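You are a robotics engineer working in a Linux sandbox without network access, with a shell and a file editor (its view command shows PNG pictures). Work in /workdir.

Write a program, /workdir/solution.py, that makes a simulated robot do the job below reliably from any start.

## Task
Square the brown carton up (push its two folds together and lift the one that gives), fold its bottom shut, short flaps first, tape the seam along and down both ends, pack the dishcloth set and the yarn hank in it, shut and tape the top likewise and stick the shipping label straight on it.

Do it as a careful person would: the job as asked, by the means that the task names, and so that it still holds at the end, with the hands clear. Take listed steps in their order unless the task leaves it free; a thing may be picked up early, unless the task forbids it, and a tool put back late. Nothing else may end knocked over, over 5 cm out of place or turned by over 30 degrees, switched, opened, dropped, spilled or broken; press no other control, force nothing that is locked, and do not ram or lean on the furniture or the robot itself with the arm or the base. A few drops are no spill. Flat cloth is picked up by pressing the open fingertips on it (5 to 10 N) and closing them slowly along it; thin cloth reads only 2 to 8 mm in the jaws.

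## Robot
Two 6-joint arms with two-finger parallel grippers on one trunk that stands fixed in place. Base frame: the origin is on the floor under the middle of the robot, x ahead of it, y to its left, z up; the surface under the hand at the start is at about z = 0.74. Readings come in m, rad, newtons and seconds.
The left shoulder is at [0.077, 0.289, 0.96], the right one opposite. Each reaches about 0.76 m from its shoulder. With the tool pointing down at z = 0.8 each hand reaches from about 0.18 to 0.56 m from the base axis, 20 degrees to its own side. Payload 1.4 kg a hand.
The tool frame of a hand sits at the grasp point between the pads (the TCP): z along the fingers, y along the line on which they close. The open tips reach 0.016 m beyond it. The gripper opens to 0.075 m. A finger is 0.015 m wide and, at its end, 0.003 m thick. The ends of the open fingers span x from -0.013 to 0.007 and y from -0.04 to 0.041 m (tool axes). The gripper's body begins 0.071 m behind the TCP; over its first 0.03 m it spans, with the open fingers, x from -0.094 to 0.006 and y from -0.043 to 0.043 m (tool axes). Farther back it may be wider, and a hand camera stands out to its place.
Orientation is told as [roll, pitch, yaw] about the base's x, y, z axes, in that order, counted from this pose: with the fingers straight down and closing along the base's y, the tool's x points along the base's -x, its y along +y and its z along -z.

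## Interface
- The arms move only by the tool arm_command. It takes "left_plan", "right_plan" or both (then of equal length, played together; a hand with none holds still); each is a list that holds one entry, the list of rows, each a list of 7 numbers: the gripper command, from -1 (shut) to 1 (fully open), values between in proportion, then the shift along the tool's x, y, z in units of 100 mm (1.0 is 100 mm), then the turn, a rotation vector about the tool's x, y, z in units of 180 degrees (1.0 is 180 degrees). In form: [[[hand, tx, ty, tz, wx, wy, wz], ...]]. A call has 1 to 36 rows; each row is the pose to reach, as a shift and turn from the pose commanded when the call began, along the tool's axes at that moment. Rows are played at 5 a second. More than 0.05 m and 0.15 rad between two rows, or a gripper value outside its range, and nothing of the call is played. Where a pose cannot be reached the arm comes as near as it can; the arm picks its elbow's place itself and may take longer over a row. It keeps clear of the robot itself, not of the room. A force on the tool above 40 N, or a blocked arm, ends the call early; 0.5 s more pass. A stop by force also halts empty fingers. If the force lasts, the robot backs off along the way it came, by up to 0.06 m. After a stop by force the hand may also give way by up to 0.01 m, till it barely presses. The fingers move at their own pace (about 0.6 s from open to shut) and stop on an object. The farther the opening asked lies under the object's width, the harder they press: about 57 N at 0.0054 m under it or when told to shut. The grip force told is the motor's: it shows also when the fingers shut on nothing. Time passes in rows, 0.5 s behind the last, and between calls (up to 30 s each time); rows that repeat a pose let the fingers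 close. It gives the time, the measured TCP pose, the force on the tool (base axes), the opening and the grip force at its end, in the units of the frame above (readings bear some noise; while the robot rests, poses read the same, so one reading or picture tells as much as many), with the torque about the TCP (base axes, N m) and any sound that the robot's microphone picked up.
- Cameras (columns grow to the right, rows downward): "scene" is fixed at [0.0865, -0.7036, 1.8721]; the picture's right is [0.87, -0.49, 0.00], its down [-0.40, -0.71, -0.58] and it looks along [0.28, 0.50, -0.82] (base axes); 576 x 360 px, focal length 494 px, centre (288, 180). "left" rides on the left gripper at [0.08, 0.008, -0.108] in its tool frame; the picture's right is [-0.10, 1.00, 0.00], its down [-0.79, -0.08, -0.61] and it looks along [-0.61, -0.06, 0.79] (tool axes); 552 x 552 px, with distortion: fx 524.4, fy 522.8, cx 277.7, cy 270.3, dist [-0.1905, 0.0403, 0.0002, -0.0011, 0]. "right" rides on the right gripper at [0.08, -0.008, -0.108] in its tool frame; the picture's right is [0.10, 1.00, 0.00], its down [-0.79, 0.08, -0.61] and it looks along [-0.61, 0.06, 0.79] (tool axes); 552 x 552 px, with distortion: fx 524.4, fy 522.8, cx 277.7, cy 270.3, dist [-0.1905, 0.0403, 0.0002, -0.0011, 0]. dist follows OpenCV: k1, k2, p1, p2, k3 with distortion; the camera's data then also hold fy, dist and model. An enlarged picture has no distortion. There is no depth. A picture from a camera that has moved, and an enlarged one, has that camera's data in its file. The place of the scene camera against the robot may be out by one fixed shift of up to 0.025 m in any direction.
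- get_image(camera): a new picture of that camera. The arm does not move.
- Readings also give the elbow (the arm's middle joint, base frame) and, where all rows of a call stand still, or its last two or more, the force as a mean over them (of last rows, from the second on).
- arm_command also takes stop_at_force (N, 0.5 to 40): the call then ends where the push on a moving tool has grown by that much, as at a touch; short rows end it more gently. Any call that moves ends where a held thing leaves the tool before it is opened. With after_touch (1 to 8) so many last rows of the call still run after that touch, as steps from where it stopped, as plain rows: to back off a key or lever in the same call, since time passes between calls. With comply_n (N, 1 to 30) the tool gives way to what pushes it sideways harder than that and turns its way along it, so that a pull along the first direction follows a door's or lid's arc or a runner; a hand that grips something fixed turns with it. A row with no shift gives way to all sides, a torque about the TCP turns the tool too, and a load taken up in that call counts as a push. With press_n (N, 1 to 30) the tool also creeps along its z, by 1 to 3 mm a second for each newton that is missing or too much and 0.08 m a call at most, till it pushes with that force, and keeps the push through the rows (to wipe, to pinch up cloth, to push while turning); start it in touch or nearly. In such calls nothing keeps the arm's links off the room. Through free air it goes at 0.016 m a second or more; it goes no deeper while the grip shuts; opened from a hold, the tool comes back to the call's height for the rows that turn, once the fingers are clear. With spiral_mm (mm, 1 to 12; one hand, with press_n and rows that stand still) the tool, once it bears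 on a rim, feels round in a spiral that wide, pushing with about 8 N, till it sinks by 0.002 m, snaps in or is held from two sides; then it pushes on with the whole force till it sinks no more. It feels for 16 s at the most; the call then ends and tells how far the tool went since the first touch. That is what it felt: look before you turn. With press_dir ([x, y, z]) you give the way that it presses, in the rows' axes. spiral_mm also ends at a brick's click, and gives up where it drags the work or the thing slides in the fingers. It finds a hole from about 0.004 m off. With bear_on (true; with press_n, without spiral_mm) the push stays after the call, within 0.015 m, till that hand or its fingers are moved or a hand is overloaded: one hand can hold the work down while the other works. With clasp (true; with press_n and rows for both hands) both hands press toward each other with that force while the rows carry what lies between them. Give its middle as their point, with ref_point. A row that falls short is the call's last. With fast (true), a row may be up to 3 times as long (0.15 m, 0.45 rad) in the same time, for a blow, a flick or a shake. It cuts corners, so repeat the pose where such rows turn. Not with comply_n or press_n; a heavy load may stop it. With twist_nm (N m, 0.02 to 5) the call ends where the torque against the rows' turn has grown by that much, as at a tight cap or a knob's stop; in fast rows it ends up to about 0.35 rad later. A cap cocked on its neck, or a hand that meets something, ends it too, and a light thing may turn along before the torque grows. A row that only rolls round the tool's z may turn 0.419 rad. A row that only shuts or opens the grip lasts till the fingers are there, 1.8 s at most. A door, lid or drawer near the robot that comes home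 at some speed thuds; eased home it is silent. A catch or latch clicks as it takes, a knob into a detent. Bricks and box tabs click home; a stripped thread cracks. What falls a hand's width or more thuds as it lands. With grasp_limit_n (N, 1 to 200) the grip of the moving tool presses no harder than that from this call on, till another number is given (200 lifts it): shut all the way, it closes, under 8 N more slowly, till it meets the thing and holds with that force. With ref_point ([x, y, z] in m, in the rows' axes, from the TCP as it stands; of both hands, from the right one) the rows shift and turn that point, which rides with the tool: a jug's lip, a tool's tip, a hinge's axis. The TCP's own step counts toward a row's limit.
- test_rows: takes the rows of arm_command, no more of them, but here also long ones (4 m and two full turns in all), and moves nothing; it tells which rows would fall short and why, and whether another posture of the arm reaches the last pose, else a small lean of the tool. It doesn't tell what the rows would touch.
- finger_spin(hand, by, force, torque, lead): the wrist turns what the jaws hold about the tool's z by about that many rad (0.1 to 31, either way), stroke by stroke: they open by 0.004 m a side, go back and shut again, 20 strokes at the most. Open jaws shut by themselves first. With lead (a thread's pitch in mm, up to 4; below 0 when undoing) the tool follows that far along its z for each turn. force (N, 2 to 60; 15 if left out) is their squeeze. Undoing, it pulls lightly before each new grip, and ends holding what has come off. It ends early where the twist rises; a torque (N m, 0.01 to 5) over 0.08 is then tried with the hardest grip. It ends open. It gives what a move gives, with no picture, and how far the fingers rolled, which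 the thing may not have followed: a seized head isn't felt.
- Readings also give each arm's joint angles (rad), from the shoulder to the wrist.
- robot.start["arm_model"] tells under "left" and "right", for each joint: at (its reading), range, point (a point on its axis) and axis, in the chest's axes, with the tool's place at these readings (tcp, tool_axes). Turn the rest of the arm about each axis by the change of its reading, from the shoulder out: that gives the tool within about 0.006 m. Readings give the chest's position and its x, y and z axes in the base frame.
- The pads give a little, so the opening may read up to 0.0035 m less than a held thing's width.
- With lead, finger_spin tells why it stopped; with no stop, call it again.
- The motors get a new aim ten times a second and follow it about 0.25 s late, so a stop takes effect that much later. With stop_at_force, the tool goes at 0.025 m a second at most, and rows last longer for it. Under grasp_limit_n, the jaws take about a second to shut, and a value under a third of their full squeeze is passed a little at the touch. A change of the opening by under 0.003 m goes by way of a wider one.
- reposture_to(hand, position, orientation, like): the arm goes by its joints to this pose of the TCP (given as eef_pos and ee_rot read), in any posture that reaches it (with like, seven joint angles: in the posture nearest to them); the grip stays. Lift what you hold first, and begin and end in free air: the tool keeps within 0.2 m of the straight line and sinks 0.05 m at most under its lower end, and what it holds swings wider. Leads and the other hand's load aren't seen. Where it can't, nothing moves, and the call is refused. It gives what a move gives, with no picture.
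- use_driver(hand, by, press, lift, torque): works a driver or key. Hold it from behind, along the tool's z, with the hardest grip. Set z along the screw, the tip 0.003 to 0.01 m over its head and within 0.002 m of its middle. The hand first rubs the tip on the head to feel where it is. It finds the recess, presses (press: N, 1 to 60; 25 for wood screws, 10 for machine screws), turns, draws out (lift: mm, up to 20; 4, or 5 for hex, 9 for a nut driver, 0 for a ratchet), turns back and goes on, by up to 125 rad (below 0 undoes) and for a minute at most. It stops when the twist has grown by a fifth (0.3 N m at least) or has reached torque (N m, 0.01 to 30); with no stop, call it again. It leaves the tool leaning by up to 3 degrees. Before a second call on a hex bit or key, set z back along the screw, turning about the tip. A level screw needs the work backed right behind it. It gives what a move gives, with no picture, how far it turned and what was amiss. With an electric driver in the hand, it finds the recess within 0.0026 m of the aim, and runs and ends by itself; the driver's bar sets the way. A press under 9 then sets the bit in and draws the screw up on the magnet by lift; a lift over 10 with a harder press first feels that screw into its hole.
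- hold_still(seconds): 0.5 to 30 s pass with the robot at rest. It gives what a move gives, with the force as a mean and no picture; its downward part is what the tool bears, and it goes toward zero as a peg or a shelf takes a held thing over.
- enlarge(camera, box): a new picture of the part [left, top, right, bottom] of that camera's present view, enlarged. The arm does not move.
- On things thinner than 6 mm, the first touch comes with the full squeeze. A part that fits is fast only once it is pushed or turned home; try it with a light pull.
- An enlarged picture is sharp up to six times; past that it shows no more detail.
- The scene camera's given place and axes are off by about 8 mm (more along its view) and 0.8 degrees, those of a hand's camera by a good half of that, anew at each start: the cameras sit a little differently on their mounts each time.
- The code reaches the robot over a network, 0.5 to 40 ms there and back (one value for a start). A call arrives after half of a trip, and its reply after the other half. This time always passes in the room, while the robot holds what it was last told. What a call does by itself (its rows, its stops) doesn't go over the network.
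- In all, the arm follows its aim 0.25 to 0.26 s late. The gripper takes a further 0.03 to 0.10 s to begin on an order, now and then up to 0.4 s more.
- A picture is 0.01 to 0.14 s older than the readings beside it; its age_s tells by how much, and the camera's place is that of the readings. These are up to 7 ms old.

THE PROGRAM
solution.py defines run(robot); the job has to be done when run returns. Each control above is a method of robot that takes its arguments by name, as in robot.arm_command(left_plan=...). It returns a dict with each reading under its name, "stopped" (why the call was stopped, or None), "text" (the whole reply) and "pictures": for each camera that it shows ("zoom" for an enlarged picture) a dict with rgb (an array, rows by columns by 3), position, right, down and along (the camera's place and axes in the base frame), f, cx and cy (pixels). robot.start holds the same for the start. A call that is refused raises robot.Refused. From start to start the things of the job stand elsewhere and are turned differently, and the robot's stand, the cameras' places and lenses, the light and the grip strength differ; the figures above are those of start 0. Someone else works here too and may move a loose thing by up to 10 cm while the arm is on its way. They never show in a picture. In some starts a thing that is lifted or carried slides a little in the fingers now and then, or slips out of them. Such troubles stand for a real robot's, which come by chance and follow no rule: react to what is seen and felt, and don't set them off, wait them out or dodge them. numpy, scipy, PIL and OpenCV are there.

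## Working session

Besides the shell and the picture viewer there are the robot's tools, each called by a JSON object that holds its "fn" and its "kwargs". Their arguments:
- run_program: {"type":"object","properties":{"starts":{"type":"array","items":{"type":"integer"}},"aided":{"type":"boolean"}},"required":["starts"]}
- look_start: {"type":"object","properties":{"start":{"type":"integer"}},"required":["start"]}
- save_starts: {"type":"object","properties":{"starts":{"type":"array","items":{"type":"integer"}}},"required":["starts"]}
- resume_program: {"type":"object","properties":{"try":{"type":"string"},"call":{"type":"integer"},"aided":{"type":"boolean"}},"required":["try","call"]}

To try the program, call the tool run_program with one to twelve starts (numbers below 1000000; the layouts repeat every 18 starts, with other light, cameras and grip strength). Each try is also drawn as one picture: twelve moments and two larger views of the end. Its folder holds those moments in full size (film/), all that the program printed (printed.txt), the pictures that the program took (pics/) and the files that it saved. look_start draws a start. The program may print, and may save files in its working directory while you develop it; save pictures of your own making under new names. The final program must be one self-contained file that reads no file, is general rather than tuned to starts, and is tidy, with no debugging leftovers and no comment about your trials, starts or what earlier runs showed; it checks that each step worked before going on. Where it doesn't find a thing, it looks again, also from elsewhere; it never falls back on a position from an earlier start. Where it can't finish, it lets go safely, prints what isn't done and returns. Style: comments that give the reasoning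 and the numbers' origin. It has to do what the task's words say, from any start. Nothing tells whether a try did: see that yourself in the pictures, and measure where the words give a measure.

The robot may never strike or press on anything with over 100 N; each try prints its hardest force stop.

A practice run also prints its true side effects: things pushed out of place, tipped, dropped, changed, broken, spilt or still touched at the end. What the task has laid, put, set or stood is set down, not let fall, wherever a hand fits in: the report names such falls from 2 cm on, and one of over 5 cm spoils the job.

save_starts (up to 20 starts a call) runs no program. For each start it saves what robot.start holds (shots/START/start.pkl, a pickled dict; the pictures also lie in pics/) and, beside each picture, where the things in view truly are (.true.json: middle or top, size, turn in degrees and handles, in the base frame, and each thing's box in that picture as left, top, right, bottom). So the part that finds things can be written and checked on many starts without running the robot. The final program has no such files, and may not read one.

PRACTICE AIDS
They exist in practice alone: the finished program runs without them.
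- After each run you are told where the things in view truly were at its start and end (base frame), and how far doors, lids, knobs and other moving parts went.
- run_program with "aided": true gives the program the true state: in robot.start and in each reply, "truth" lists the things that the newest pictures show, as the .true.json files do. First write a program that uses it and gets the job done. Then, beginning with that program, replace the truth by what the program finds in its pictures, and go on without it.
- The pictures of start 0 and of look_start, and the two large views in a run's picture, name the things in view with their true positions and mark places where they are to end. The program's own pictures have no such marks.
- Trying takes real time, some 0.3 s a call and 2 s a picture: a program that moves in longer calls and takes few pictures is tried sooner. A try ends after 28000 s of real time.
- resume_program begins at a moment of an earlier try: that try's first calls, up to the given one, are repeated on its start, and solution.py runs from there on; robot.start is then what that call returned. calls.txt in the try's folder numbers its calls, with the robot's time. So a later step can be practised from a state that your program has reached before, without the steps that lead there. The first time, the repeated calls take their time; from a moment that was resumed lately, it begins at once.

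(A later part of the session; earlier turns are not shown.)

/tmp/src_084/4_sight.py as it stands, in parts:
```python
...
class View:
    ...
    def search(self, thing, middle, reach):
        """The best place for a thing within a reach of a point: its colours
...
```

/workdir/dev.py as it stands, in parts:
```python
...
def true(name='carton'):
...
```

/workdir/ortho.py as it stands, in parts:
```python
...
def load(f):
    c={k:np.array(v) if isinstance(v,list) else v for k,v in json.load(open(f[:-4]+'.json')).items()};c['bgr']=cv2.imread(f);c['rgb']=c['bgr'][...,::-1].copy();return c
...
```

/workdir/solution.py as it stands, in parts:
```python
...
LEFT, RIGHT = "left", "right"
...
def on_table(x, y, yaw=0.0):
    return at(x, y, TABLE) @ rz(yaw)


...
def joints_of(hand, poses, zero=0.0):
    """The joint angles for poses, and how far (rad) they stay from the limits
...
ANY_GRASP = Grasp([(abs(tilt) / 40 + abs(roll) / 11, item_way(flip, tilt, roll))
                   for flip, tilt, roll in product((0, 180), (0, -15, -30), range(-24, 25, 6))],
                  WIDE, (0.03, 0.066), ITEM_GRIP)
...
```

View /workdir/v/a.png

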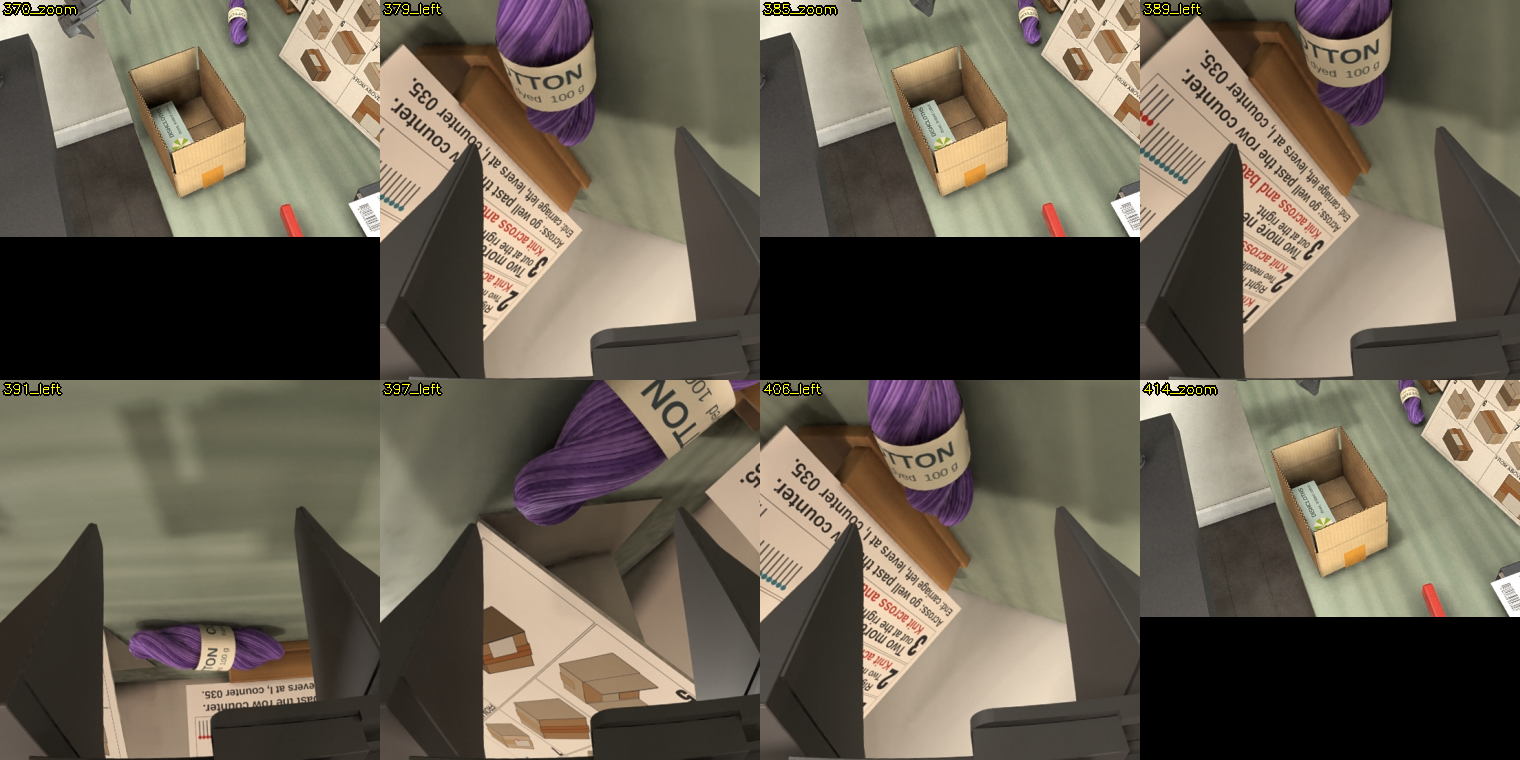

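```bash
cd /workdir; rm -f v/a.png; P=runs/084_start103/pics; python3 mont.py v/a.png 3 380 $P/373_left.png $P/375_left.png $P/377_left.png; sed -n 1,140p src/1_geometry.py
```

```text
"""Make up a flat carton, tape its bottom, pack it, tape its top and label it.

The arms and cameras are first calibrated on the leaflet's print. Things are
found by laying their known shapes on the colours in a picture. Every step of
the job (see Job.steps) begins with a look and checks its own effect, and one
that went wrong is done again from what is then seen.

Lengths are in metres and forces in newtons. Joint angles are in radians, all
other angles in degrees. A pose is a 4 x 4 matrix in the base frame.
"""
import re
from contextlib import suppress
from dataclasses import dataclass
from functools import partial
from itertools import product

import cv2
import numpy as np
from scipy.ndimage import binary_fill_holes
from scipy.optimize import least_squares, minimize
from scipy.spatial import cKDTree
from scipy.spatial.transform import Rotation

LEFT, RIGHT = "left", "right"
SIDE, OTHER = {LEFT: 1, RIGHT: -1}, {LEFT: RIGHT, RIGHT: LEFT}
TABLE = 0.74
WIDE = 0.075  # the jaws' full opening


class Setback(Exception):
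    """A step did not have the effect that it should have had."""


# ------------------------------------------------------------------ geometry

def at(x=0.0, y=0.0, z=0.0):
    pose = np.eye(4)
    pose[:3, 3] = x, y, z
    return pose


def about(axis, degrees):
    """A turn about a coordinate axis; an array of angles gives a stack."""
    angle = np.radians(degrees)
    pose = np.zeros(angle.shape + (4, 4)) + np.eye(4)
    i, j = (axis + 1) % 3, (axis + 2) % 3
    pose[..., i, i] = pose[..., j, j] = np.cos(angle)
    pose[..., j, i] = np.sin(angle)
    pose[..., i, j] = -np.sin(angle)
    return pose


def rx(degrees):
    return about(0, degrees)


def ry(degrees):
    return about(1, degrees)


def rz(degrees):
    return about(2, degrees)


inverse = np.linalg.inv


def length(vectors):
    return np.linalg.norm(vectors, axis=-1)


def apply(pose, points):
    return np.asarray(points, float) @ pose[:3, :3].T + pose[:3, 3]


def on_table(x, y, yaw=0.0):
    return at(x, y, TABLE) @ rz(yaw)


def yaw_of(pose):
    return np.degrees(np.arctan2(pose[1, 0], pose[0, 0]))


def wrap(degrees, period=360):
    return (degrees + period / 2) % period - period / 2


def apart(a, b):
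    return length(a[:3, 3] - b[:3, 3])


def turn_between(a, b):
    """The rotation vector (rad) from pose a to pose b, in a's axes."""
    return Rotation.from_matrix(a[:3, :3].T @ b[:3, :3]).as_rotvec()


def blend(a, b, share):
    pose = a + share * (b - a)
    step = Rotation.from_rotvec(share * turn_between(a, b))
    pose[:3, :3] = a[:3, :3] @ step.as_matrix()
    return pose


def nudged(shift, turn):
    """A pose from a shift and a rotation vector (rad)."""
    pose = at(*shift)
    pose[:3, :3] = Rotation.from_rotvec(turn).as_matrix()
    return pose


def corners(xs, ys, zs):
    return np.array(list(product(xs, ys, zs)), float)


DOWN = np.diag([-1.0, 1.0, -1.0, 1.0])  # the tool at roll = pitch = yaw = 0
TIP = np.array([-0.003, 0.0, 0.016])  # the middle of the fingers' ends


def tool_at(x, y, z, heading=0.0, lean=0.0, roll=0.0, spin=0.0):
    """The TCP's pose. From straight down, the fingers lean to point toward
    the heading, roll to point to its left, and spin about their own axis."""
    return at(x, y, z) @ rz(heading) @ ry(-lean) @ rx(roll) @ rz(spin) @ DOWN


def tips_at(*place, **angles):
    """As tool_at, but it is the fingers' ends that come to the place."""
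    return tool_at(*place, **angles) @ at(*-TIP)


def from_end(hand, x, out, z, slant, lean=0.0, camera=1):
    """Fingers that come in from the hand's own end of the carton, slanted
    inward and closing across it, with their ends `out` from its middle. The
    hand's camera is on the inner side (1) or the outer one (-1)."""
    side = SIDE[hand]
    return tips_at(x, side * out, z, lean=lean, roll=-side * slant,
                   spin=90 * side * camera)


# ------------------------------------------------------------- the arm model
```

View /workdir/v/a.png

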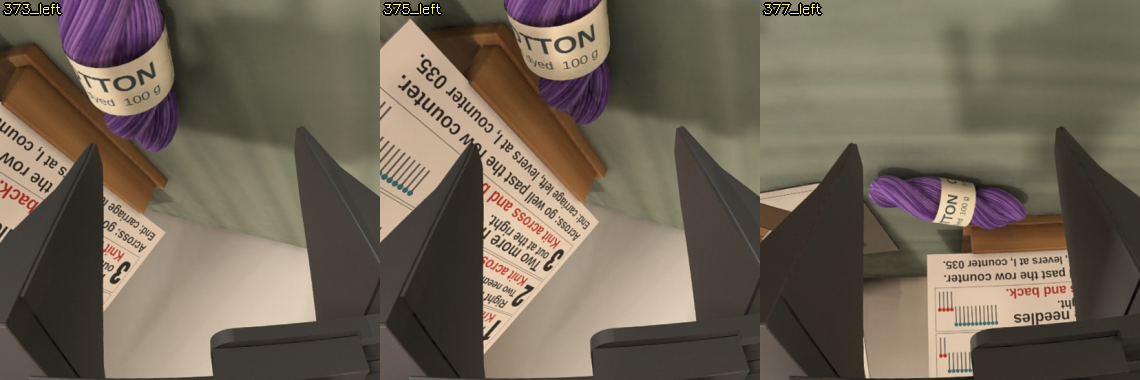

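```bash
cd /workdir; sed -n 140,275p src/1_geometry.py; grep -n "def slide" -A48 src/7_carton.py
```

```text
# Link lengths and joint ranges are those of robot.start["arm_model"].
LOWEST = np.array([-2.583, -1.536, 0.035, -1.536, 0.035, -2.059])
HIGHEST = np.array([3.019, 2.059, 3.054, 1.536, 3.107, 2.059])
UPPER_ARM, FOREARM, FOREARM_RISE, WRIST = 0.264, 0.245, 0.06, 0.074
SHOULDER_OUT = 0.02
WRIST_TO_TCP = np.array([0.044, 0.0, 0.1663])
# Measured: a motor's torque over its deflection (N m / rad), and how far
# friction makes it trail its aim while it moves (rad).
STIFFNESS = np.array([80.0, 80.0, 80.0, 14.0, 12.0, 10.0])
TRAIL = np.array([0.006, 0.011, 0.010, 0.007, 0.009, 0.009])
# Measured with the cameras: what the readings miss. Behind the motors, the
# joints flex (rad / N m), have play (rad), and sag under a level link (rad).
FLEX = np.array([0.001, 0.001, 0.001, 0.008, 0.008, 0.008])
PLAY = np.array([0.0027, 0.0007, 0.0005, 0.0003, 0.0009, 0.0007])
SAG = np.array([0.008, 0.005, 0.009])


def mount(hand):
    return np.array([0.06, 0.3 * SIDE[hand], 0.96])


def bearing(hand, point):
    """The direction from an arm's mount to a point."""
    x, y = point[:2] - mount(hand)[:2]
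    return np.degrees(np.arctan2(y, x))


def links(hand, joints):
    """The poses of upper arm, forearm, wrist and tool."""
    side, q = SIDE[hand], np.degrees(np.moveaxis(joints, -1, 0))
    upper = at(*mount(hand)) @ rz(-side * q[0]) @ at(SHOULDER_OUT) @ ry(q[1])
    fore = upper @ at(z=UPPER_ARM) @ ry(q[2] - 90)
    wrist = fore @ at(FOREARM, 0, FOREARM_RISE) @ ry(q[3])
    tool = (wrist @ at(WRIST) @ rz(side * (q[4] - 90)) @ rx(-side * q[5])
            @ ry(90) @ at(*WRIST_TO_TCP))
    return upper, fore, wrist, tool


def tool_of(hand, joints):
    return links(hand, joints)[3]


def joints_of(hand, poses, zero=0.0):
    """The joint angles for poses, and how far (rad) they stay from the limits
    of range and reach; that is negative for a pose out of reach. The limits
    hold both for the joints and for their readings, which are `zero` less."""
    side, poses = SIDE[hand], np.asarray(poses)
    centre = poses[..., :3, 3] - poses[..., :3, :3] @ WRIST_TO_TCP
    x, y, z = np.moveaxis(centre - mount(hand), -1, 0)
    swing = np.arctan2(y, x)
    rest = rz(-np.degrees(swing)) @ poses @ ry(-90)
    pitch = np.arctan2(-rest[..., 2, 0], rest[..., 0, 0])
    yaw = np.arcsin(np.clip(rest[..., 1, 0], -1, 1))
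    roll = np.arctan2(-rest[..., 1, 2], rest[..., 1, 1])
    out = np.hypot(x, y) - SHOULDER_OUT - WRIST * np.cos(pitch)
    up = z + WRIST * np.sin(pitch)
    a, b, span = UPPER_ARM, np.hypot(FOREARM, FOREARM_RISE), np.hypot(out, up)
    bend = np.arccos(np.clip((span**2 - a**2 - b**2) / (2 * a * b), -1, 1))
    shoulder = (np.arctan2(out, up)
                - np.arctan2(b * np.sin(bend), a + b * np.cos(bend)))
    elbow = bend + np.arctan2(FOREARM_RISE, FOREARM)
    joints = np.stack([-side * swing, shoulder, elbow,
                       pitch - shoulder - elbow + np.pi / 2,
                       np.pi / 2 + side * yaw, -side * roll], -1)
    spare = np.minimum(joints - LOWEST - np.maximum(zero, 0),
                       HIGHEST + np.minimum(zero, 0) - joints).min(-1)
    return joints, np.minimum(spare, 10 * (a + b - span))


def torques(hand, joints, point, force):
    """The joint torques with which a point of the tool exerts a force."""
    nudge = 1e-5
    tools = tool_of(hand, joints + nudge * np.eye(7, 6))
    places = (tools @ np.append(point, 1))[:, :3]
    return (places[:6] - places[6]) @ force / nudge


# The arm's bulk as balls (x, y, z, radius) on its links, from the gripper's
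# given spans and from pictures of the arm. A finger is a wedge.
UPPER_ARM_BALLS = [(0, 0, z, 0.045) for z in (0.1, 0.155, 0.21, 0.264)]
FOREARM_BALLS = [(x, 0, 0.06, 0.04) for x in (0.03, 0.085, 0.14, 0.195, 0.245)]
WRIST_BALLS = [(0.03, 0, 0.04, 0.035), (0.074, 0, 0.06, 0.04)]
PALM_BALLS = (
    [(x, y, -0.088, 0.017) for x in (-0.012, -0.076) for y in (-0.03, 0, 0.03)]
    + [(-0.044, 0, z, 0.033) for z in (-0.115, -0.145, -0.175)]
    + [(0.015, 0, -0.11, 0.008), (0.045, 0, -0.11, 0.008),
       (0.08, 0, -0.11, 0.02)])
ARM_BALLS = len(UPPER_ARM_BALLS + FOREARM_BALLS + WRIST_BALLS + PALM_BALLS)
FINGER_BALLS = np.array(
    [(-0.003, 0.002, 0.012, 0.004), (-0.006, 0.002, -0.005, 0.006)]
    + [(x, 0.005, -0.028, 0.008) for x in (-0.003, -0.022)]
    + [(x, 0.01, -0.05, 0.011) for x in (-0.005, -0.028, -0.05)]
    + [(x, 0.016, -0.07, 0.014) for x in (-0.008, -0.033, -0.058, -0.082)])


def finger_balls(opening):
    finger = FINGER_BALLS + (0, opening / 2, 0, 0)
    return np.vstack([finger, finger * (1, -1, 1, 1)])


def place_balls(poses, balls):
    """Balls given in a frame, at each of that frame's poses."""
    balls = np.asarray(balls, float)
    points = np.column_stack([balls[:, :3], np.ones(len(balls))])
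    placed = points @ np.swapaxes(poses, -1, -2)
    placed[..., 3] = balls[:, 3]
    return placed


@dataclass
class Block:
    """A box in a frame of its own, between two opposite corners."""
    frame: np.ndarray
    low: tuple
    high: tuple

    def distance(self, points):
        """How far points are outside of it (negative inside)."""
        local = apply(inverse(self.frame), points)
        beyond = np.maximum(self.low - local, local - self.high)
        return length(np.maximum(beyond, 0)) + np.minimum(beyond.max(-1), 0)

    def points(self, count):
        """A grid through it, with so many points along each edge."""
        return apply(self.frame, corners(*np.linspace(self.low, self.high, count).T))

    def gap(self, balls):
        return (self.distance(balls[..., :3]) - balls[..., 3]).min(-1)


def gap_between(balls, others):
    spans = length(balls[..., :, None, :3] - others[..., None, :, :3])
    return (spans - balls[..., :, None, 3] - others[..., None, :, 3]).min((-2, -1))


22:    def slide(self, goal):
23-        """Slide the flat carton toward a frame under both hands' fingertips,
24-        whose pads hold better on it than it does on the table."""
25-        arms, middle = self.arms, at(y=-BROAD / 2)
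26-        start = self.bench.carton @ middle
27-        turn = wrap(yaw_of(goal) - yaw_of(start))
28-        share = 1 / np.ceil(abs(turn) / 60 + 1e-6)  # more would cross the arms
29-        end = blend(start, goal @ middle, share)
30-
31-        def spot(hand, ahead, aside):
32-            return apply(rz(-yaw_of(start) - share * turn / 2), (ahead, aside * SIDE[hand], 0.012))
33-
34-        def poses(hand, ahead, aside, lean):
35-            places = [apply(blend(start, end, s), spot(hand, ahead, aside))
36-                      for s in np.linspace(0, 1, 6)]
37-            return np.array([tips_at(*place, heading=bearing(hand, places[3]), lean=lean)
38-                             for place in places])
39-
40-        def drag(hand):
41-            """Pressed with 3 N, the carton takes 2 N a hand to slide."""
42-            ways = np.gradient(paths[hand][:, :3, 3], axis=0)
43-            return 2 * ways / (length(ways)[:, None] + 0.0005) + (0, 0, -3)
44-
45-        paths = {}
46-        for hand in SIDE:
47-            options = [option for option in product((0, 0.03, 0.06), (0.1, 0.13), range(0, 41, 5))
48-                       if abs(spot(hand, *option[:2])[0]) < TUBE - 0.02]
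49-            paths[hand] = poses(hand, *arms.choose(
50-                hand, options, partial(poses, hand), 0, (FLAT, "table", "arm"),
51-                lambda ahead, aside, lean: 6 * (ahead - aside) + abs(lean - 15) / 100))
52-            arms.travel(hand, raised(paths[hand][0], 0.05), 0)
53-        arms.move(each(lambda hand: paths[hand][0]), each(lambda hand: (0, 0, -3)), speed=0.06)
54-        arms.move(paths, each(drag), speed=0.05, dwell=0.4)
55-        arms.move(push=each(lambda hand: 0.0))
56-        arms.move(each(lambda hand: raised(paths[hand][-1], 0.07)))
57-        self.bench.note(FLAT, end @ inverse(middle))
58-
59-    @staticmethod
60-    def at_left_fold(frame, heading, roll, back=0.0, height=0.002):
61-        """The shut left fingers, laid so far over that only their very end
62-        meets the fold. It then bears on the lower layer, as it must: pushed
63-        on the upper one, the carton is only pressed flatter."""
64-        return frame @ tips_at(0, LONG / 2 + 0.002 + back, height, heading=heading, roll=-roll)
65-
66-    @staticmethod
67-    def at_right_fold(frame, lean, angle, back=0.0, rise=0.0):
68-        """The shut right fingers, upright beside the fold that gives."""
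69-        _, y, z = apply(at(y=-LONG / 2) @ rx(-angle), (0, -BROAD, 0))
70-        return frame @ tips_at(0, y - 0.004 - back, max(z - 0.005, 0.002) + rise, lean=lean)
```

```bash
cd /workdir; grep -n "def " src/5_bench.py; python3 - <<'E'
import re
s=open('src/5_bench.py').read()
for n in ('note','locate','find_again','survey','_map_table','_walls'):
    m=re.search(r'    def %s\(.*?(?=\n    def |\Z)'%n,s,re.S)
    if m: print(m[0])
E
grep -n "YARN:" -B3 -A6 src/3_things.py
```

```text
3:def same_marks(places, looks, other_places, other_looks):
20:def calibration(sights, touches, mounts, home):
39:    def unpack(x):
49:    def misses(x):
77:    def __init__(self, robot, arms):
92:    def _wall_in(self, right, left):
97:    def note(self, name, frame):
103:    def _view(self, camera, picture):
114:    def look(self, camera):
118:    def zoom(self, point, span):
133:    def hidden(self, balls, points):
141:    def stand_back(self, points, hands=SIDE):
146:    def peer(self, hand, point):
148:        def pose(lean, spin, distance):
161:    def locate(self, name, hands=SIDE):
179:    def find_again(self, name):
189:    def carton(self):
192:    def note_carton(self, frame, shape):
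197:    def carton_view(self, hands=SIDE):
208:    def _fit_carton(self, view, shapes, angles=()):
227:    def see_carton(self, *angles, **shapes):
237:    def confirm_carton(self):
252:    def survey(self):
266:    def _viewpoints(self, hand, point, count=10):
286:    def _touch(self, hand):
288:        def poses(y, lean):
304:    def _calibrate(self):
341:    def _map_table(self, *views):
    def note(self, name, frame):
        self.place[name] = frame
        self.arms.room[name] = [Block(frame, *box) for box in THINGS[name].blocks]

    # ---- pictures

    def locate(self, name, hands=SIDE):
        """Find a thing anywhere on the table: with the scene camera if it
        shows there, else with the camera of the hand on its side."""
        side = SIDE[THINGS[name].hand]
        middle = np.array([0.45, 0.0 if name == FLAT else 0.3 * side, TABLE])
        self.stand_back(Block(at(*middle), (-0.3, -0.3, 0), (0.3, 0.3, 0.05)).points(7), hands)
        frame = self.zoom(middle, 0.8).find(name, middle, 0.4)
        if frame is not None and name != FLAT:
            self.stand_back(Block(frame, (-0.12, -0.12, 0), (0.12, 0.12, 0.05)).points(5), hands)
            frame = self.zoom(frame[:3, 3], 0.35).find(name, frame[:3, 3], 0.1)
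        spots = list(middle + corners((-0.1, 0.1), side * np.r_[0, 0.15, -0.2], (0,)))
        while frame is None and spots:
            spot = spots.pop(0)
            frame = self.peer(THINGS[name].hand, spot).find(name, spot, 0.2)
        if frame is None:
            raise Setback(f"the {name} was not found")
        self.note(name, frame)

    def find_again(self, name):
        """Look for a thing round its last place first, with one arm only."""
        hand, point = THINGS[name].hand, self.arms.room[name][-1].points(2).mean(0)
        frame = self.peer(hand, point).find(name, self.place[name][:3, 3], 0.14)
        if frame is None:
            self.locate(name, [hand])
        else:
            self.note(name, frame)

    @property
    def survey(self):
        """Find everything roughly, calibrate, and find everything exactly."""
        self.arms.room["not yet seen"] = [Block(at(), (-1, -2, 0), (2, 2, TABLE + LABEL_HIGH))]
        self.locate(FLAT)
        self._map_table()
        self._calibrate()
        for name in THINGS:
            self.locate(name)
        # The scene camera may not see the left end, where the items are set aside.
        self._map_table(self.peer(LEFT, np.array([0.42, 0.45, TABLE])))
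        del self.arms.room["not yet seen"]

    # ---- calibration

    def _map_table(self, *views):
        """Find the bare table, its edges, and the leaflet that leans back
        from behind the carton, with a pattern card to its left."""
        x, y, _ = apply(self.carton, (0, -BROAD / 2, 0))
        # The arms always hide some of it, so the leaflet's foot gets its own look.
        for part in ((np.r_[0.15:0.75:7j], np.r_[-0.5:0.6:12j]),
                     (np.r_[x + TUBE:0.85:8j], y + np.r_[-0.15:0.15:6j])):
            self.stand_back(corners(*part, (TABLE,)))
            self.scene = self.look("scene")
            views += (self.scene,)
        xs, ys = np.arange(0.1, 1.0, 0.01), np.arange(-0.9, 0.9, 0.01)
        grid = corners(xs, ys, (TABLE,)).reshape(len(xs), len(ys), 3)
        bare = np.zeros(grid.shape[:2], np.uint8)
        for view in views:
            table = view.colour("table") + view.colour("purple")  # the yarn may hide its foot
            for name, frame in self.place.items():
                boxes = [corners(*zip(np.subtract(low, 0.012), np.add(high, 0.012)))
                         for low, high in THINGS[name].blocks]
                table = np.maximum(table, view.outline(frame, boxes))
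            bare |= view.sample(table, grid) > 0.5
            snap('table', view)  # dev
        for way in (cv2.MORPH_CLOSE, cv2.MORPH_OPEN):
            bare = cv2.morphologyEx(bare, way, disc(2))
        self.bare = grid[bare > 0]
        self.near_edge = np.percentile(xs[bare.argmax(0)][bare.any(0)], 30)
        # To the right the picture may end in a wedge of the table.
        depth = bare.sum(0) * 0.01
        self._wall_in(ys[depth > 0.08].min(initial=-0.72), ys[depth > 0.15].max(initial=0.55))
        behind = abs(ys - y) < 0.13
        foot = xs[((bare == 0) & (xs > x)[:, None]).argmax(0)][behind]
        slope = np.clip(np.median(foot[10:] - foot[:-10]) / 0.1, -0.4, 0.4)
        x = np.median(foot - slope * (ys[behind] - y))
        leaflet = on_table(x, y, -np.degrees(np.arctan(slope))) @ ry(29)
        self.arms.room["leaflet"] = [
            Block(leaflet, (0, -0.26, 0), (0.2, 0.26, 0.31)),
            Block(on_table(x + 0.02, y) @ ry(15), (0, 0.26, 0), (0.2, 0.62, 0.3))]
        dbg('edge', self.near_edge, 'leaflet', xy(leaflet), 'walls', ys[depth > 0.08].min(), ys[depth > 0.15].max())  # dev



81-         ("blue", [corners((0.052, 0.066), (-0.016, 0.016), (0.05,))]),
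82-         ("ink", [corners((-0.088, -0.004), (-0.014, 0.014), (0.05,))]),
83-         ("mint", [corners((-0.095, 0.095), (-0.0275, 0.0275), (0.01, 0.05))])], sharp=4),
84:    YARN: Thing(
85-        LEFT, [((-0.094, -0.026, 0), (0.094, 0.026, 0.052))],
86-        [("purple", [apply(at(z=0.026) @ ry(90), drum(0, 0, 0.022, ends))
87-                     for ends in ((-0.085, -0.022), (0.022, 0.085))])], 180),
88-    GUN: Thing(
89-        RIGHT, [((-0.06, -0.012, 0), (0.06, 0.012, 0.045)),
90-                ((0.06, -0.046, 0), (0.247, 0.08, 0.058))],
```

```bash
cd /workdir; cat > /tmp/r.py <<'E'
import sys,json,glob; sys.path.insert(0,'/workdir')
import numpy as np
import solution as S
from solution import *
for s in range(18):
    f=glob.glob(f'shots/{s}/**/*scene.true.json',recursive=True)
    if not f: print(s,'none'); continue
    d=json.load(open(f[0]))
    L=d if isinstance(d,list) else d.get('things',d)
    o=[]
    for t in L:
        n=t.get('name')
        if n in('yarn hank','dishcloth set','pattern card','carton leaflet'):
            p=t.get('middle') or t.get('top') or t.get('centre')
            o.append((n[:6],np.round(p[:2],2).tolist(),t.get('turn_deg',t.get('turn'))))
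    print(s,o)
print(L[0])
def best(fr,ways): return max(joints_of(LEFT,fr@np.array(w))[1].min() for _,w in ways)
for y in (0.2,0.35,0.5,0.62):
    print('y',y)
    for yaw in (0,30,60,90,120,150):
        print(yaw,' '.join('%5.2f'%max(best(on_table(x,y,yaw),ANY_GRASP.ways),-1) for x in np.arange(0.2,0.81,0.04)))
E
python3 /tmp/r.py 2>&1 | cut -c1-220
```

```text
0 [('dishcl', [0.4, 0.17], None), ('yarn h', [0.6, 0.2], None)]
1 [('dishcl', [0.44, 0.22], None), ('yarn h', [0.66, 0.21], None)]
2 [('dishcl', [0.3, 0.36], None), ('yarn h', [0.49, 0.28], None)]
3 [('dishcl', [0.23, 0.25], None), ('yarn h', [0.46, 0.22], None), ('carton', [0.7, -0.09], None)]
4 [('dishcl', [0.41, 0.48], None), ('yarn h', [0.56, 0.49], None)]
5 [('dishcl', [0.33, 0.51], None), ('yarn h', [0.62, 0.21], None)]
6 [('dishcl', [0.34, 0.26], None), ('yarn h', [0.47, 0.36], None), ('carton', [0.76, 0.0], None)]
7 [('dishcl', [0.34, 0.31], None), ('yarn h', [0.55, 0.3], None)]
8 [('dishcl', [0.37, 0.3], None), ('yarn h', [0.55, 0.32], None)]
9 [('dishcl', [0.37, 0.48], None), ('yarn h', [0.6, 0.47], None)]
10 [('dishcl', [0.35, 0.23], None), ('yarn h', [0.51, 0.33], None)]
11 [('dishcl', [0.47, 0.36], None), ('yarn h', [0.62, 0.16], None)]
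12 [('dishcl', [0.36, 0.4], None), ('yarn h', [0.56, 0.36], None)]
13 [('dishcl', [0.47, 0.45], None), ('yarn h', [0.69, 0.37], None)]
14 [('dishcl', [0.26, 0.36], None), ('yarn h', [0.5, 0.26], None)]
15 [('dishcl', [0.47, 0.4], None), ('yarn h', [0.63, 0.41], None)]
16 [('dishcl', [0.28, 0.3], None), ('yarn h', [0.51, 0.19], None)]
17 [('dishcl', [0.35, 0.44], None), ('yarn h', [0.54, 0.36], None)]
{'name': 'brown carton', 'centre': [0.478, 0.118, 0.742], 'size': [0.22, 0.101, 0.004], 'yaw': -83.0, 'tilt': 0, 'foot_top_z': [0.74, 0.743]}
y 0.2
0  0.63  0.71  0.76  0.85  0.92  1.00  1.08  1.08  1.21  1.21  0.84  0.44  0.04 -0.36 -0.76 -1.00
30  0.59  0.65  0.73  0.80  0.90  0.97  1.01  1.11  1.19  1.22  1.14  0.75  0.35 -0.05 -0.45 -0.84
60  0.57  0.63  0.71  0.79  0.84  0.87  0.90  0.91  0.91  0.92  0.83  0.68  0.29 -0.09 -0.49 -0.88
90  0.61  0.65  0.71  0.79  0.88  0.92  0.89  0.85  0.81  0.79  0.73  0.53  0.16 -0.23 -0.63 -1.00
120  0.62  0.71  0.75  0.84  0.89  0.98  1.01  1.08  1.15  1.16  1.13  0.77  0.37 -0.02 -0.42 -0.81
150  0.59  0.70  0.78  0.79  0.92  1.00  1.08  1.11  1.19  1.23  0.97  0.59  0.20 -0.19 -0.57 -0.96
y 0.35
0  0.56  0.66  0.75  0.80  0.89  0.97  1.02  1.02  1.17  1.22  0.83  0.43  0.03 -0.37 -0.77 -1.00
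30  0.52  0.66  0.73  0.82  0.87  0.95  1.04  1.13  1.17  1.23  1.09  0.70  0.31 -0.09 -0.48 -0.88
60  0.59  0.64  0.73  0.79  0.85  0.93  1.02  1.07  1.15  1.13  1.03  0.83  0.43  0.03 -0.37 -0.77
90  0.55  0.62  0.68  0.74  0.79  0.78  0.76  0.73  0.71  0.69  0.67  0.55  0.17 -0.23 -0.62 -1.00
120  0.54  0.62  0.69  0.76  0.84  0.92  1.00  1.03  1.03  1.00  0.93  0.78  0.39 -0.01 -0.40 -0.80
150  0.56  0.64  0.73  0.79  0.90  0.98  1.02  1.08  1.20  1.23  1.18  0.78  0.38 -0.02 -0.42 -0.81
y 0.5
0  0.74  0.79  0.85  0.93  0.97  1.06  1.12  1.19  1.22  1.10  0.71  0.32 -0.07 -0.46 -0.85 -1.00
30  0.77  0.83  0.86  0.95  1.02  0.97  1.03  1.16  1.24  0.91  0.57  0.21 -0.14 -0.51 -0.88 -1.00
60  0.79  0.80  0.88  0.93  0.98  1.06  1.14  1.19  1.23  1.22  0.87  0.50  0.13 -0.25 -0.63 -1.00
90  0.76  0.80  0.86  0.93  0.97  1.01  1.11  1.06  1.01  0.87  0.75  0.42  0.03 -0.36 -0.75 -1.00
120  0.71  0.78  0.78  0.78  0.69  0.62  0.64  0.67  0.70  0.72  0.64  0.33 -0.03 -0.40 -0.77 -1.00
150  0.71  0.76  0.80  0.86  0.94  1.02  1.09  1.12  1.15  1.09  0.90  0.52  0.14 -0.24 -0.63 -1.00
y 0.62
0  0.96  0.98  1.01  1.09  1.11  1.19  1.22  1.20  1.00  0.65  0.30 -0.06 -0.43 -0.80 -1.00 -1.00
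30  0.97  1.01  1.05  1.10  1.14  1.20  1.26  1.00  0.64  0.28 -0.07 -0.42 -0.75 -1.00 -1.00 -1.00
60  0.99  1.01  0.99  1.00  1.11  1.21  1.26  1.21  0.92  0.61  0.29 -0.04 -0.38 -0.73 -1.00 -1.00
90  0.98  1.01  1.02  1.08  1.13  1.16  1.21  1.08  1.03  0.71  0.36  0.00 -0.36 -0.72 -1.00 -1.00
120  0.94  0.98  1.04  0.99  0.91  0.83  0.77  0.71  0.66  0.45  0.10 -0.24 -0.59 -0.94 -1.00 -1.00
150  0.75  0.64  0.70  0.78  0.84  0.90  0.94  0.89  0.84  0.68  0.35  0.01 -0.33 -0.69 -1.00 -1.00
```

```bash
cd /workdir; cat build.py | head -60; grep -n "^def \|^class " src/x0.py; grep -n "def true" -A16 src/x0.py; ls -t /tmp/x*.py | head -3; cat $(ls -t /tmp/x*.py | head -1); sed -n 146,160p src/5_bench.py; python3 - <<'E'
import json,glob
f=glob.glob('/workdir/shots/13/**/*scene.true.json',recursive=True)[0]
d=json.load(open(f)); L=d if isinstance(d,list) else d.get('things',d)
for t in L:
    if t['name'] in('yarn hank','dishcloth set'): print(t)
E
```

```text
"""build.py final | build.py [last step] [checkpoint file]; lines ending in '# dev' are dropped from the final build"""
import sys,glob,os
src=''.join(open(f).read() for f in sorted(glob.glob('src/[0-9]_*.py')))
if sys.argv[1:]==['final']:
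    src=''.join(l for l in src.splitlines(True) if not l.rstrip().endswith('# dev')).rstrip()+'\n'
else:
    last=int(sys.argv[1]) if len(sys.argv)>1 else 99
    src+=f"DEV0={src.count(chr(10))+1};LAST={last};FIRST={os.environ.get('FIRST',0)};WATCH={os.environ.get('W','').split()};STATE={open(sys.argv[2]).read() if len(sys.argv)>2 else None!r}\n"+open('dev.py').read()+(open(os.environ['X']).read() if 'X' in os.environ else '')
compile(src,'solution.py','exec');open('solution.py','w').write(src)
# static check: undefined globals and unknown attributes
import dis,builtins,types,ast,os,numpy,cv2
def walk(c):
    yield c
    for k in c.co_consts:
        if isinstance(k,types.CodeType): yield from walk(k)
top=compile(src,'solution.py','exec');ins=[(c,i) for c in walk(top) for i in dis.get_instructions(c)]
G={i.argval for c,i in ins if i.opname in('STORE_NAME','STORE_GLOBAL')}|set(dir(builtins))|{'__annotations__'}
from scipy.spatial.transform import Rotation
from scipy.spatial import cKDTree
A=G|{i.argval for c,i in ins if i.opname=='STORE_ATTR'}|{n.target.id for n in ast.walk(ast.parse(src)) if isinstance(n,ast.AnnAssign)}
for o in (numpy,numpy.ndarray,numpy.linalg,numpy.random,numpy.random.Generator,cv2,dict,list,set,str,Rotation,cKDTree): A|=set(dir(o))
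A|=set('arm_command reposture_to get_image enlarge hold_still test_rows Refused x fun detectAndCompute pt knnMatch queryIdx trainIdx dump'.split())
N=src.count('\n',0,src.find('DEV0=')) if 'DEV0=' in src else 1e9
for c,i in ins:
    if i.positions.lineno and (i.opname in('LOAD_GLOBAL','LOAD_NAME') and i.argval not in G or i.positions.lineno<N and i.opname in('LOAD_ATTR','LOAD_METHOD') and i.argval not in A): print('UNKNOWN',i.argval,c.co_name,i.positions.lineno)
7:def Rx(a): c,s=np.cos(a),np.sin(a); return np.array([[1,0,0],[0,c,-s],[0,s,c]])
8:def Ry(a): c,s=np.cos(a),np.sin(a); return np.array([[c,0,s],[0,1,0],[-s,0,c]])
9:def Rz(a): c,s=np.cos(a),np.sin(a); return np.array([[c,-s,0],[s,c,0],[0,0,1]])
10:def V(*a): return np.array(a,float)
11:def unit(v): v=np.asarray(v,float); return v/np.linalg.norm(v)
12:def pose(p=(0,0,0),R=np.eye(3)):
14:def inv(T): return pose(-T[:3,:3].T@T[:3,3],T[:3,:3].T)
15:def ap(T,p): return np.asarray(p,float)@T[:3,:3].T+T[:3,3]
16:def rv(R): return Rot.from_matrix(R).as_rotvec()
17:def rm(v): return Rot.from_rotvec(v).as_matrix()
18:def frame(z,x=None,y=None):
23:def sh(T,d): T=T.copy();T[:3,3]+=d;return T
24:def blend(A,B,s): return pose(A[:3,3]*(1-s)+B[:3,3]*s,A[:3,:3]@rm(s*rv(A[:3,:3].T@B[:3,:3])))
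28:def fk(h,q,pts=False):
36:def ik(h,T):
48:class Bot:
128:def begin(robot):
132:def tool(p,yaw=0,pitch=0,spin=0,roll=0):
136:def jac(h,q):
141:def tip(p,**k):
143:def reach(h,T,margin=0.15):
150:def flat_frame(b):
152:def grip(w): return w/0.0375-1
153:def wall(b): return b.truth['left wall']['now'],b.truth['brown carton']['tilt']
154:def side(h,p,rho=55,phi=0,sx=-1):
159:def box(b):
162:def both(b,f,force=None,**k):
164:def tumble(b,C,D,z0,z1,turn=90,off=(0,0),sxs=(1,-1)):
179:def gun(b,tag=''):
183:def take_gun(b):
191:def box2(b,s=1):
/tmp/x2.py
/tmp/x1.py

@_patch(Job,'square_up')
def _(old,s):
    a,b,t=s.arms,s.bench,s.taping
    if DROPS[0]: return
    rng=np.random.default_rng(int(abs(b.place[GUN][0,3])*1e6))
    while DROPS[0]<6:
        DROPS[0]+=1
        s.attempt(t.take_gun)
        top=s.spot@rz(TAPING_YAW)@at(z=BOTTOM_UP); share=rng.uniform(0.45,1)
        goal=blend(a.aim[RIGHT],t.rolling(top,-ON_WALL-0.03,rng.choice([0.03,-0.05])),share)
        a.travel(RIGHT,raised(goal,0.1*(1-share)))
        load=a.load[RIGHT]; s.handling.release(RIGHT,0.03); a.move(dwell=1.0); a.shut(RIGHT,FULL_GRIP); a.load[RIGHT]=load
        dbg('DROP',DROPS[0],share,a.opening(RIGHT))
        first=[1]
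        def step():
            if first: first.pop(); raise Setback('dropped')
            t.return_gun()
        s.attempt(step); dbg('RECOVERED',xy(b.place[GUN]))
DROPS=[0]
    def peer(self, hand, point):
        """A hand's picture of a point, as nearly from above as it can get."""
        def pose(lean, spin, distance):
            tool = tool_at(*point, heading=bearing(hand, point), lean=lean,
                           spin=spin)
            # The camera is at (0.08, 0, -0.108) and looks along (-0.61, 0, 0.79).
            return tool @ at(0.61 * distance - 0.08, 0, 0.108 - 0.79 * distance)
        options = product((0, 15, 30, 45), (0, 45, -45), (0.3, 0.35, 0.4))
        best = self.arms.choose(hand, options, pose, WIDE,
                                cost=lambda lean, spin, far: abs(spin) / 400 - far)
        self.arms.travel(hand, pose(*best), WIDE)
        return self.look(hand)

    # ---- finding

{'name': 'dishcloth set', 'centre': [0.47, 0.448, 0.765], 'size': [0.19, 0.055, 0.05], 'yaw': -109.0, 'tilt': 0, 'foot_top_z': [0.74, 0.79], 'box': [207, 119, 230, 167]}
{'name': 'yarn hank', 'centre': [0.689, 0.369, 0.766], 'size': [0.188, 0.052, 0.052], 'yaw': -112.0, 'tilt': 0, 'foot_top_z': [0.74, 0.792], 'box': [283, 114, 302, 160]}
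```

```bash
cd /workdir; cat dev.py | cut -c1-260; python3 - <<'E'
import re
s=open('src/4_sight.py').read()
for n in ('settle','find'):
    m=re.search(r'    def %s\(.*?(?=\n    def |\Z)'%n,s,re.S)
    if m: print(m[0])
E
```

```text
# ======================= dev harness (not part of the solution) ==============
import pickle, builtins, traceback, time, base64, zlib, io
np.set_printoptions(precision=3, suppress=True, linewidth=200)
_out = open('out.txt', 'w')
class Spy:
    def __init__(s, robot, n):
        s.r, s.n, s.start, s.Refused, s.truth, s.log, s.t = robot, n, robot.start, robot.Refused, {}, [], 0
        s.note('start', robot.start)
    def note(s, name, r):
        for t in r.get('truth') or []: s.truth[t['name'].replace('brown carton ', '')] = gauged(dict(t, n=s.n))
        s.t = r.get('t', s.t)
        s.log.append((s.n, name, where(), {k: v for k, v in r.items() if k not in ('pictures', 'arm_model')}))
        for k, v in r.items():
            if 'out of reach' in k or (k in ('stopped', 'heard') and v): dbg('!!', where(), k[:22], str(v)[:130])
    def __getattr__(s, name):
        def call(**k):
            s.n += 1
            try: r = getattr(s.r, name)(**k)
            except s.Refused as e: dbg('REFUSED', name, where(), e); raise
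            s.note(name, r); return r
        return call
JOB = None
def gauged(t):
    G = getattr(JOB, 'gauge', None)
    if G is not None:
        if 'centre' in t: t['centre'] = apply(G, t['centre']).round(3).tolist()
        if 'handles' in t: t['handles'] = apply(G, t['handles']).round(3).tolist()
        if t.get('yaw') is not None: t['yaw'] = round(float(t['yaw'] + yaw_of(G)), 1)
    return t
def find_gauge(job):
    P = [(t['handles'][0][:2] if 'handles' in t else t['centre'][:2], f[:2, 3]) for n, f in job.bench.place.items() if (t := SPY.truth.get({GUN: 'red tape gun', LABEL: 'shipping label', FLAT: 'brown carton'}.get(n, n)))]
    if len(P) < 2: return
    a, b = (np.array(P) @ (1, 1j)).T; w = np.vdot(a - a.mean(), b - b.mean()); w /= abs(w); s = b.mean() - w * a.mean(); job.gauge = at(s.real, s.imag) @ rz(np.degrees(np.angle(w)))
    dbg('gauge', np.round(1000 * (b.mean() - a.mean())), np.degrees(np.angle(w)), 'res', (1000 * (b - w * a - s)).round())
    for t in SPY.truth.values(): gauged(t)
def where():
    return '>'.join(f'{f.name}:{f.lineno}' for f in traceback.extract_stack() if f.filename == traceback.extract_stack()[-1].filename and f.lineno < DEV0 and f.name not in ('_play', 'move', '_command'))[-70:]
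SPY = None
def where_of(e): return '>'.join(f'{f.name}:{f.lineno}' for f in traceback.extract_tb(e.__traceback__) if f.lineno < DEV0 and f.name not in ('_play', 'move', '_run', 'attempt'))
def inhand(hand, name, hold):
    v = JOB.bench.look(hand); t = true(name); F = JOB.arms.pose(hand) @ inverse(hold)
    if not hasattr(v, 'rgb'): return
    T = SPY.truth.get({'tape gun': 'red tape gun'}.get(name, name))
    dbg('inhand', name, JOB.arms.opening(hand), *([(1000 * apply(inverse(F), p)).round() for p in [T['centre']] + T.get('handles', [])] + [t[-1]] if T else []))
    snap('inhand', v, *[(F, l[1]) for l in THINGS[name].looks], extra=(name,))
def dbg(*a): builtins.print(f'[{SPY.n if SPY else 0}]', *[round(x, 4) if isinstance(x, (float, np.floating)) else x for x in a], file=_out, flush=True)
def xy(f): return None if f is None else (round(float(f[0, 3]), 3), round(float(f[1, 3]), 3), round(float(yaw_of(f)), 1))
def true(name='carton'):
    T = SPY.truth
    if name == 'carton':
        c = T.get('brown carton', {}); now = lambda k: round(T[k]['now']) if T.get(k, {}).get('n') == SPY.n else '-'
        m = [T[k]['centre'] for k in ('left wall', 'right wall') if T.get(k, {}).get('n') == SPY.n]
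        mid = None if len(m) < 2 else (*np.mean(m, 0).round(3).tolist(), round(float(np.degrees(np.arctan2(m[1][0] - m[0][0], m[0][1] - m[1][1]))), 1))
        ws = [w for w in (now('left wall'), now('right wall')) if w != '-'] or ['-']
        return ('T ' + (f"mid{mid} " if mid else '') + (f"fw{c['centre']}{c['yaw']:.0f} t{c.get('tilt')} " if c.get('n') == SPY.n else '') + f"wall {ws[0]} " + ' '.join(e[0] + str([now(f'{k} {e} flap') for k in ('left', 'right', 'front', 'back')]).replace("'",
    t = T.get({'tape gun': 'red tape gun', 'label': 'shipping label'}.get(name, name))
    return t and ('T', t['handles'][0] if 'handles' in t else t['centre'], t['yaw'], t['tilt'], '' if t['n'] == SPY.n else 'old')
def snap(tag, view, *overlays, extra=None):
    im = view.rgb[..., ::-1].copy()
    for frame, shape in overlays:
        for p in shape: cv2.polylines(im, [cv2.convexHull(np.int32(np.clip(view.pixels(apply(frame, p)), -9999, 9999)))], True, (0, 255, 255), 1)
    cv2.imwrite(f'dbg_{SPY.n:03d}_{tag}.jpg', im)
    pickle.dump(dict(args=view.args, open=view.open > 0, extra=extra, truth=SPY.truth, n=SPY.n, reply=[l[3] for l in SPY.log if 'left_eef_pos' in l[3]][-1], frames=[o[0] for o in overlays]), open(f'dbg_{SPY.n:03d}_{tag}.pkl', 'wb'))
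def _patch(cls, name):
    def deco(f):
        old = getattr(cls, name); setattr(cls, name, lambda s, *a, **k: f(old, s, *a, **k))
    return deco
@_patch(View, '__init__')
def _(old, s, p, *a):
    old(s, p, *a); s.rgb = p['rgb'].copy(); s.args = (p, np.copy(a[0]), a[1])
    if 'dist' in p:
        K = np.diag([p['f'], p['fy'], 1.]); K[:2, 2] = s.centre; s.rgb = cv2.undistort(s.rgb, K, np.array(p['dist'], float))
@_patch(View, 'settle')
def _(old, s, name, *a):
    f = old(s, name, *a); dbg('find', name, 'hand' if s.size[0] > 400 else 'scene', xy(f), str(true(name))[:75])
    snap('find_' + name[:4], s, *([(f, l[1]) for l in THINGS[name].looks] if f is not None else []), extra=(name, *a)); return f
_warned = set()
@_patch(Arms, '_command')
def _(old, s, hand, pose, push):
    q, m = s.solve(hand, pose)
    if m < -.03 and (SPY.n // 10, where(), hand) not in _warned: _warned.add((SPY.n // 10, where(), hand)); dbg('WARN reach', where(), hand, q.round(2), m)
    return old(s, hand, pose, push)
@_patch(Arms, '_route')
def _(old, s, hand, goal, opening):
    t = time.process_time(); r = old(s, hand, goal, opening); g = s.gaps(hand, r, opening)
    names = [n for n, b in s.room.items() for _ in b] + ['beam', 'arm']; ends = s.gaps(hand, np.array([s.joints(hand), goal]), opening).min(0)
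    bad = np.minimum(ends, .02) - g.min(0)
    if bad.max() > .006 or g.min() < 0: i = g.min(0).argmin(); dbg('WARN route', where(), hand, names[i], g.min(), 'ends', ends[i], len(r), time.process_time() - t)
    return r
@_patch(Arms, 'choose')
def _(old, s, hand, options, poses_of, opening=None, touching=(), *a, **k):
    t = time.process_time(); o = old(s, hand, options, poses_of, opening, touching, *a, **k); q = joints_of(hand, poses_of(*o))[0]; m = s.solve(hand, poses_of(*o))[1]; g = s.gaps(hand, q, opening, touching)
    names = [n for n, b in s.room.items() for _ in b] + ['beam', 'arm']
    dbg('WARN' if min(m.min() / .3, g.min() / AIR) < .15 else '', 'choose', where().split('>')[-1], hand[0], [round(float(v), 3) if np.ndim(v) == 0 else xy(np.reshape(v, (-1, 4, 4))[-1]) for v in o], 'spare %.2f gap %.3f' % (m.min(), g.min()), names[g.reshape(
@_patch(Arms, '_play')
def _(old, s, commands, **o):
    import re
    w = where()
    if o or not (WATCH and re.search(WATCH[0], w)): return old(s, commands, **o)
    k = int(WATCH[1])
    for i in range(0, len(commands), k):
        try: played = old(s, commands[i:i + k])
        finally:
            b = JOB.bench
            for cam in WATCH[2:] or ['scene']:
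                v = b.zoom(b.carton[:3, 3] + (0, 0, .1), .5) if cam == 'scene' else b.look(cam)
                cv2.imwrite(f'w_{SPY.n:03d}.jpg', v.rgb[..., ::-1])
            dbg('w', w.split('>')[-1], *[f"{h[0]}{(1000 * s.tips(h, b.carton)).round().astype(int)}{np.round(s.reply[h + '_force']).astype(int)}".replace('  ', ' ').replace('  ', ' ') for h in SIDE], true())
        if s.reply['stopped'] or played < k: return i + played
    return len(commands)
class _P(pickle.Pickler):
    def persistent_id(s, o): return 'robot' if o is SPY else o.__name__ if isinstance(o, type) and globals().get(o.__name__) is o else None
class _U(pickle.Unpickler):
    def persistent_load(s, k): return SPY if k == 'robot' else globals()[k]
def run(robot):
    global SPY, JOB
    if STATE:
        n, first, blob = pickle.loads(zlib.decompress(base64.b64decode(STATE))); SPY = Spy(robot, n)
        job = _U(io.BytesIO(blob)).load(); job.arms.reply = robot.start; first = FIRST or first
        for o, k, v in ((job.taping, 'home', at()), (job.taping, 'borrowed', False)): o.__dict__.setdefault(k, v)
    else: SPY = Spy(robot, 0); first = 0; job = Job(SPY)
    JOB = job
    try:
        for i, (what, step) in enumerate(job.steps()):
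            if i < first: continue
            if i > first:
                SPY.hold_still(seconds=.5); f = io.BytesIO(); sc = job.bench.scene; keep = sc.__dict__; rp = job.arms.reply
                sc.__dict__ = {k: v for k, v in keep.items() if k != 'args' and np.size(v) < 99}; job.arms.reply = None; _P(f).dump(job); sc.__dict__ = keep; job.arms.reply = rp
                open(f'ck{i}', 'wb').write(base64.b64encode(zlib.compress(pickle.dumps((SPY.n, i, f.getvalue())))))
            dbg('== STEP', i, what, 't', SPY.t, 'cpu %.0f' % time.process_time())
            if i > LAST: break
            job.attempt(step)
            if i == 0: find_gauge(job)
        dbg('== DONE t', SPY.t, true())
    except Exception as e: dbg('== FAILED', repr(e), true(), '' if isinstance(e, Setback) else traceback.format_exc()[-900:])
    finally: pickle.dump(SPY.log, open('log.pkl', 'wb'))
    def settle(self, name, frame):
        """A thing's exact frame from a rough one, or None if it is not there."""
        def refined(frame):
            frame, _ = self.fit(frame, lambda: shapes, images, stride=0.005)
            if name == CLOTHS:  # an end of it is often out of the picture
                return self.centre_on(frame, name)
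            return self._by_slots(frame) if name == FLAT else frame

        def odds(frame):
            """One look has to be plain, and together they must not be poor."""
            seen, match = np.transpose([self.judge(frame, *look) for look in looks])
            match = match[seen > 0.3]
            return (match.max(initial=0) > 0.5) * np.prod((match + 0.1) / 0.4)

        looks = [(shape, self.colour(colour)) for colour, shape in THINGS[name].looks]
        shapes, images = zip(*looks[:THINGS[name].sharp])
        turns = (0, 180) if name == CLOTHS else (0,)  # its sides' print runs the other way
        frame = max((refined(frame @ rz(turn)) for turn in turns), key=odds)
        return frame if odds(frame) > 1 else None

    def find(self, name, middle, reach):
        """A thing's frame, or None if it does not show near a point."""
        return self.settle(name, self.search(THINGS[name], middle, reach))
```

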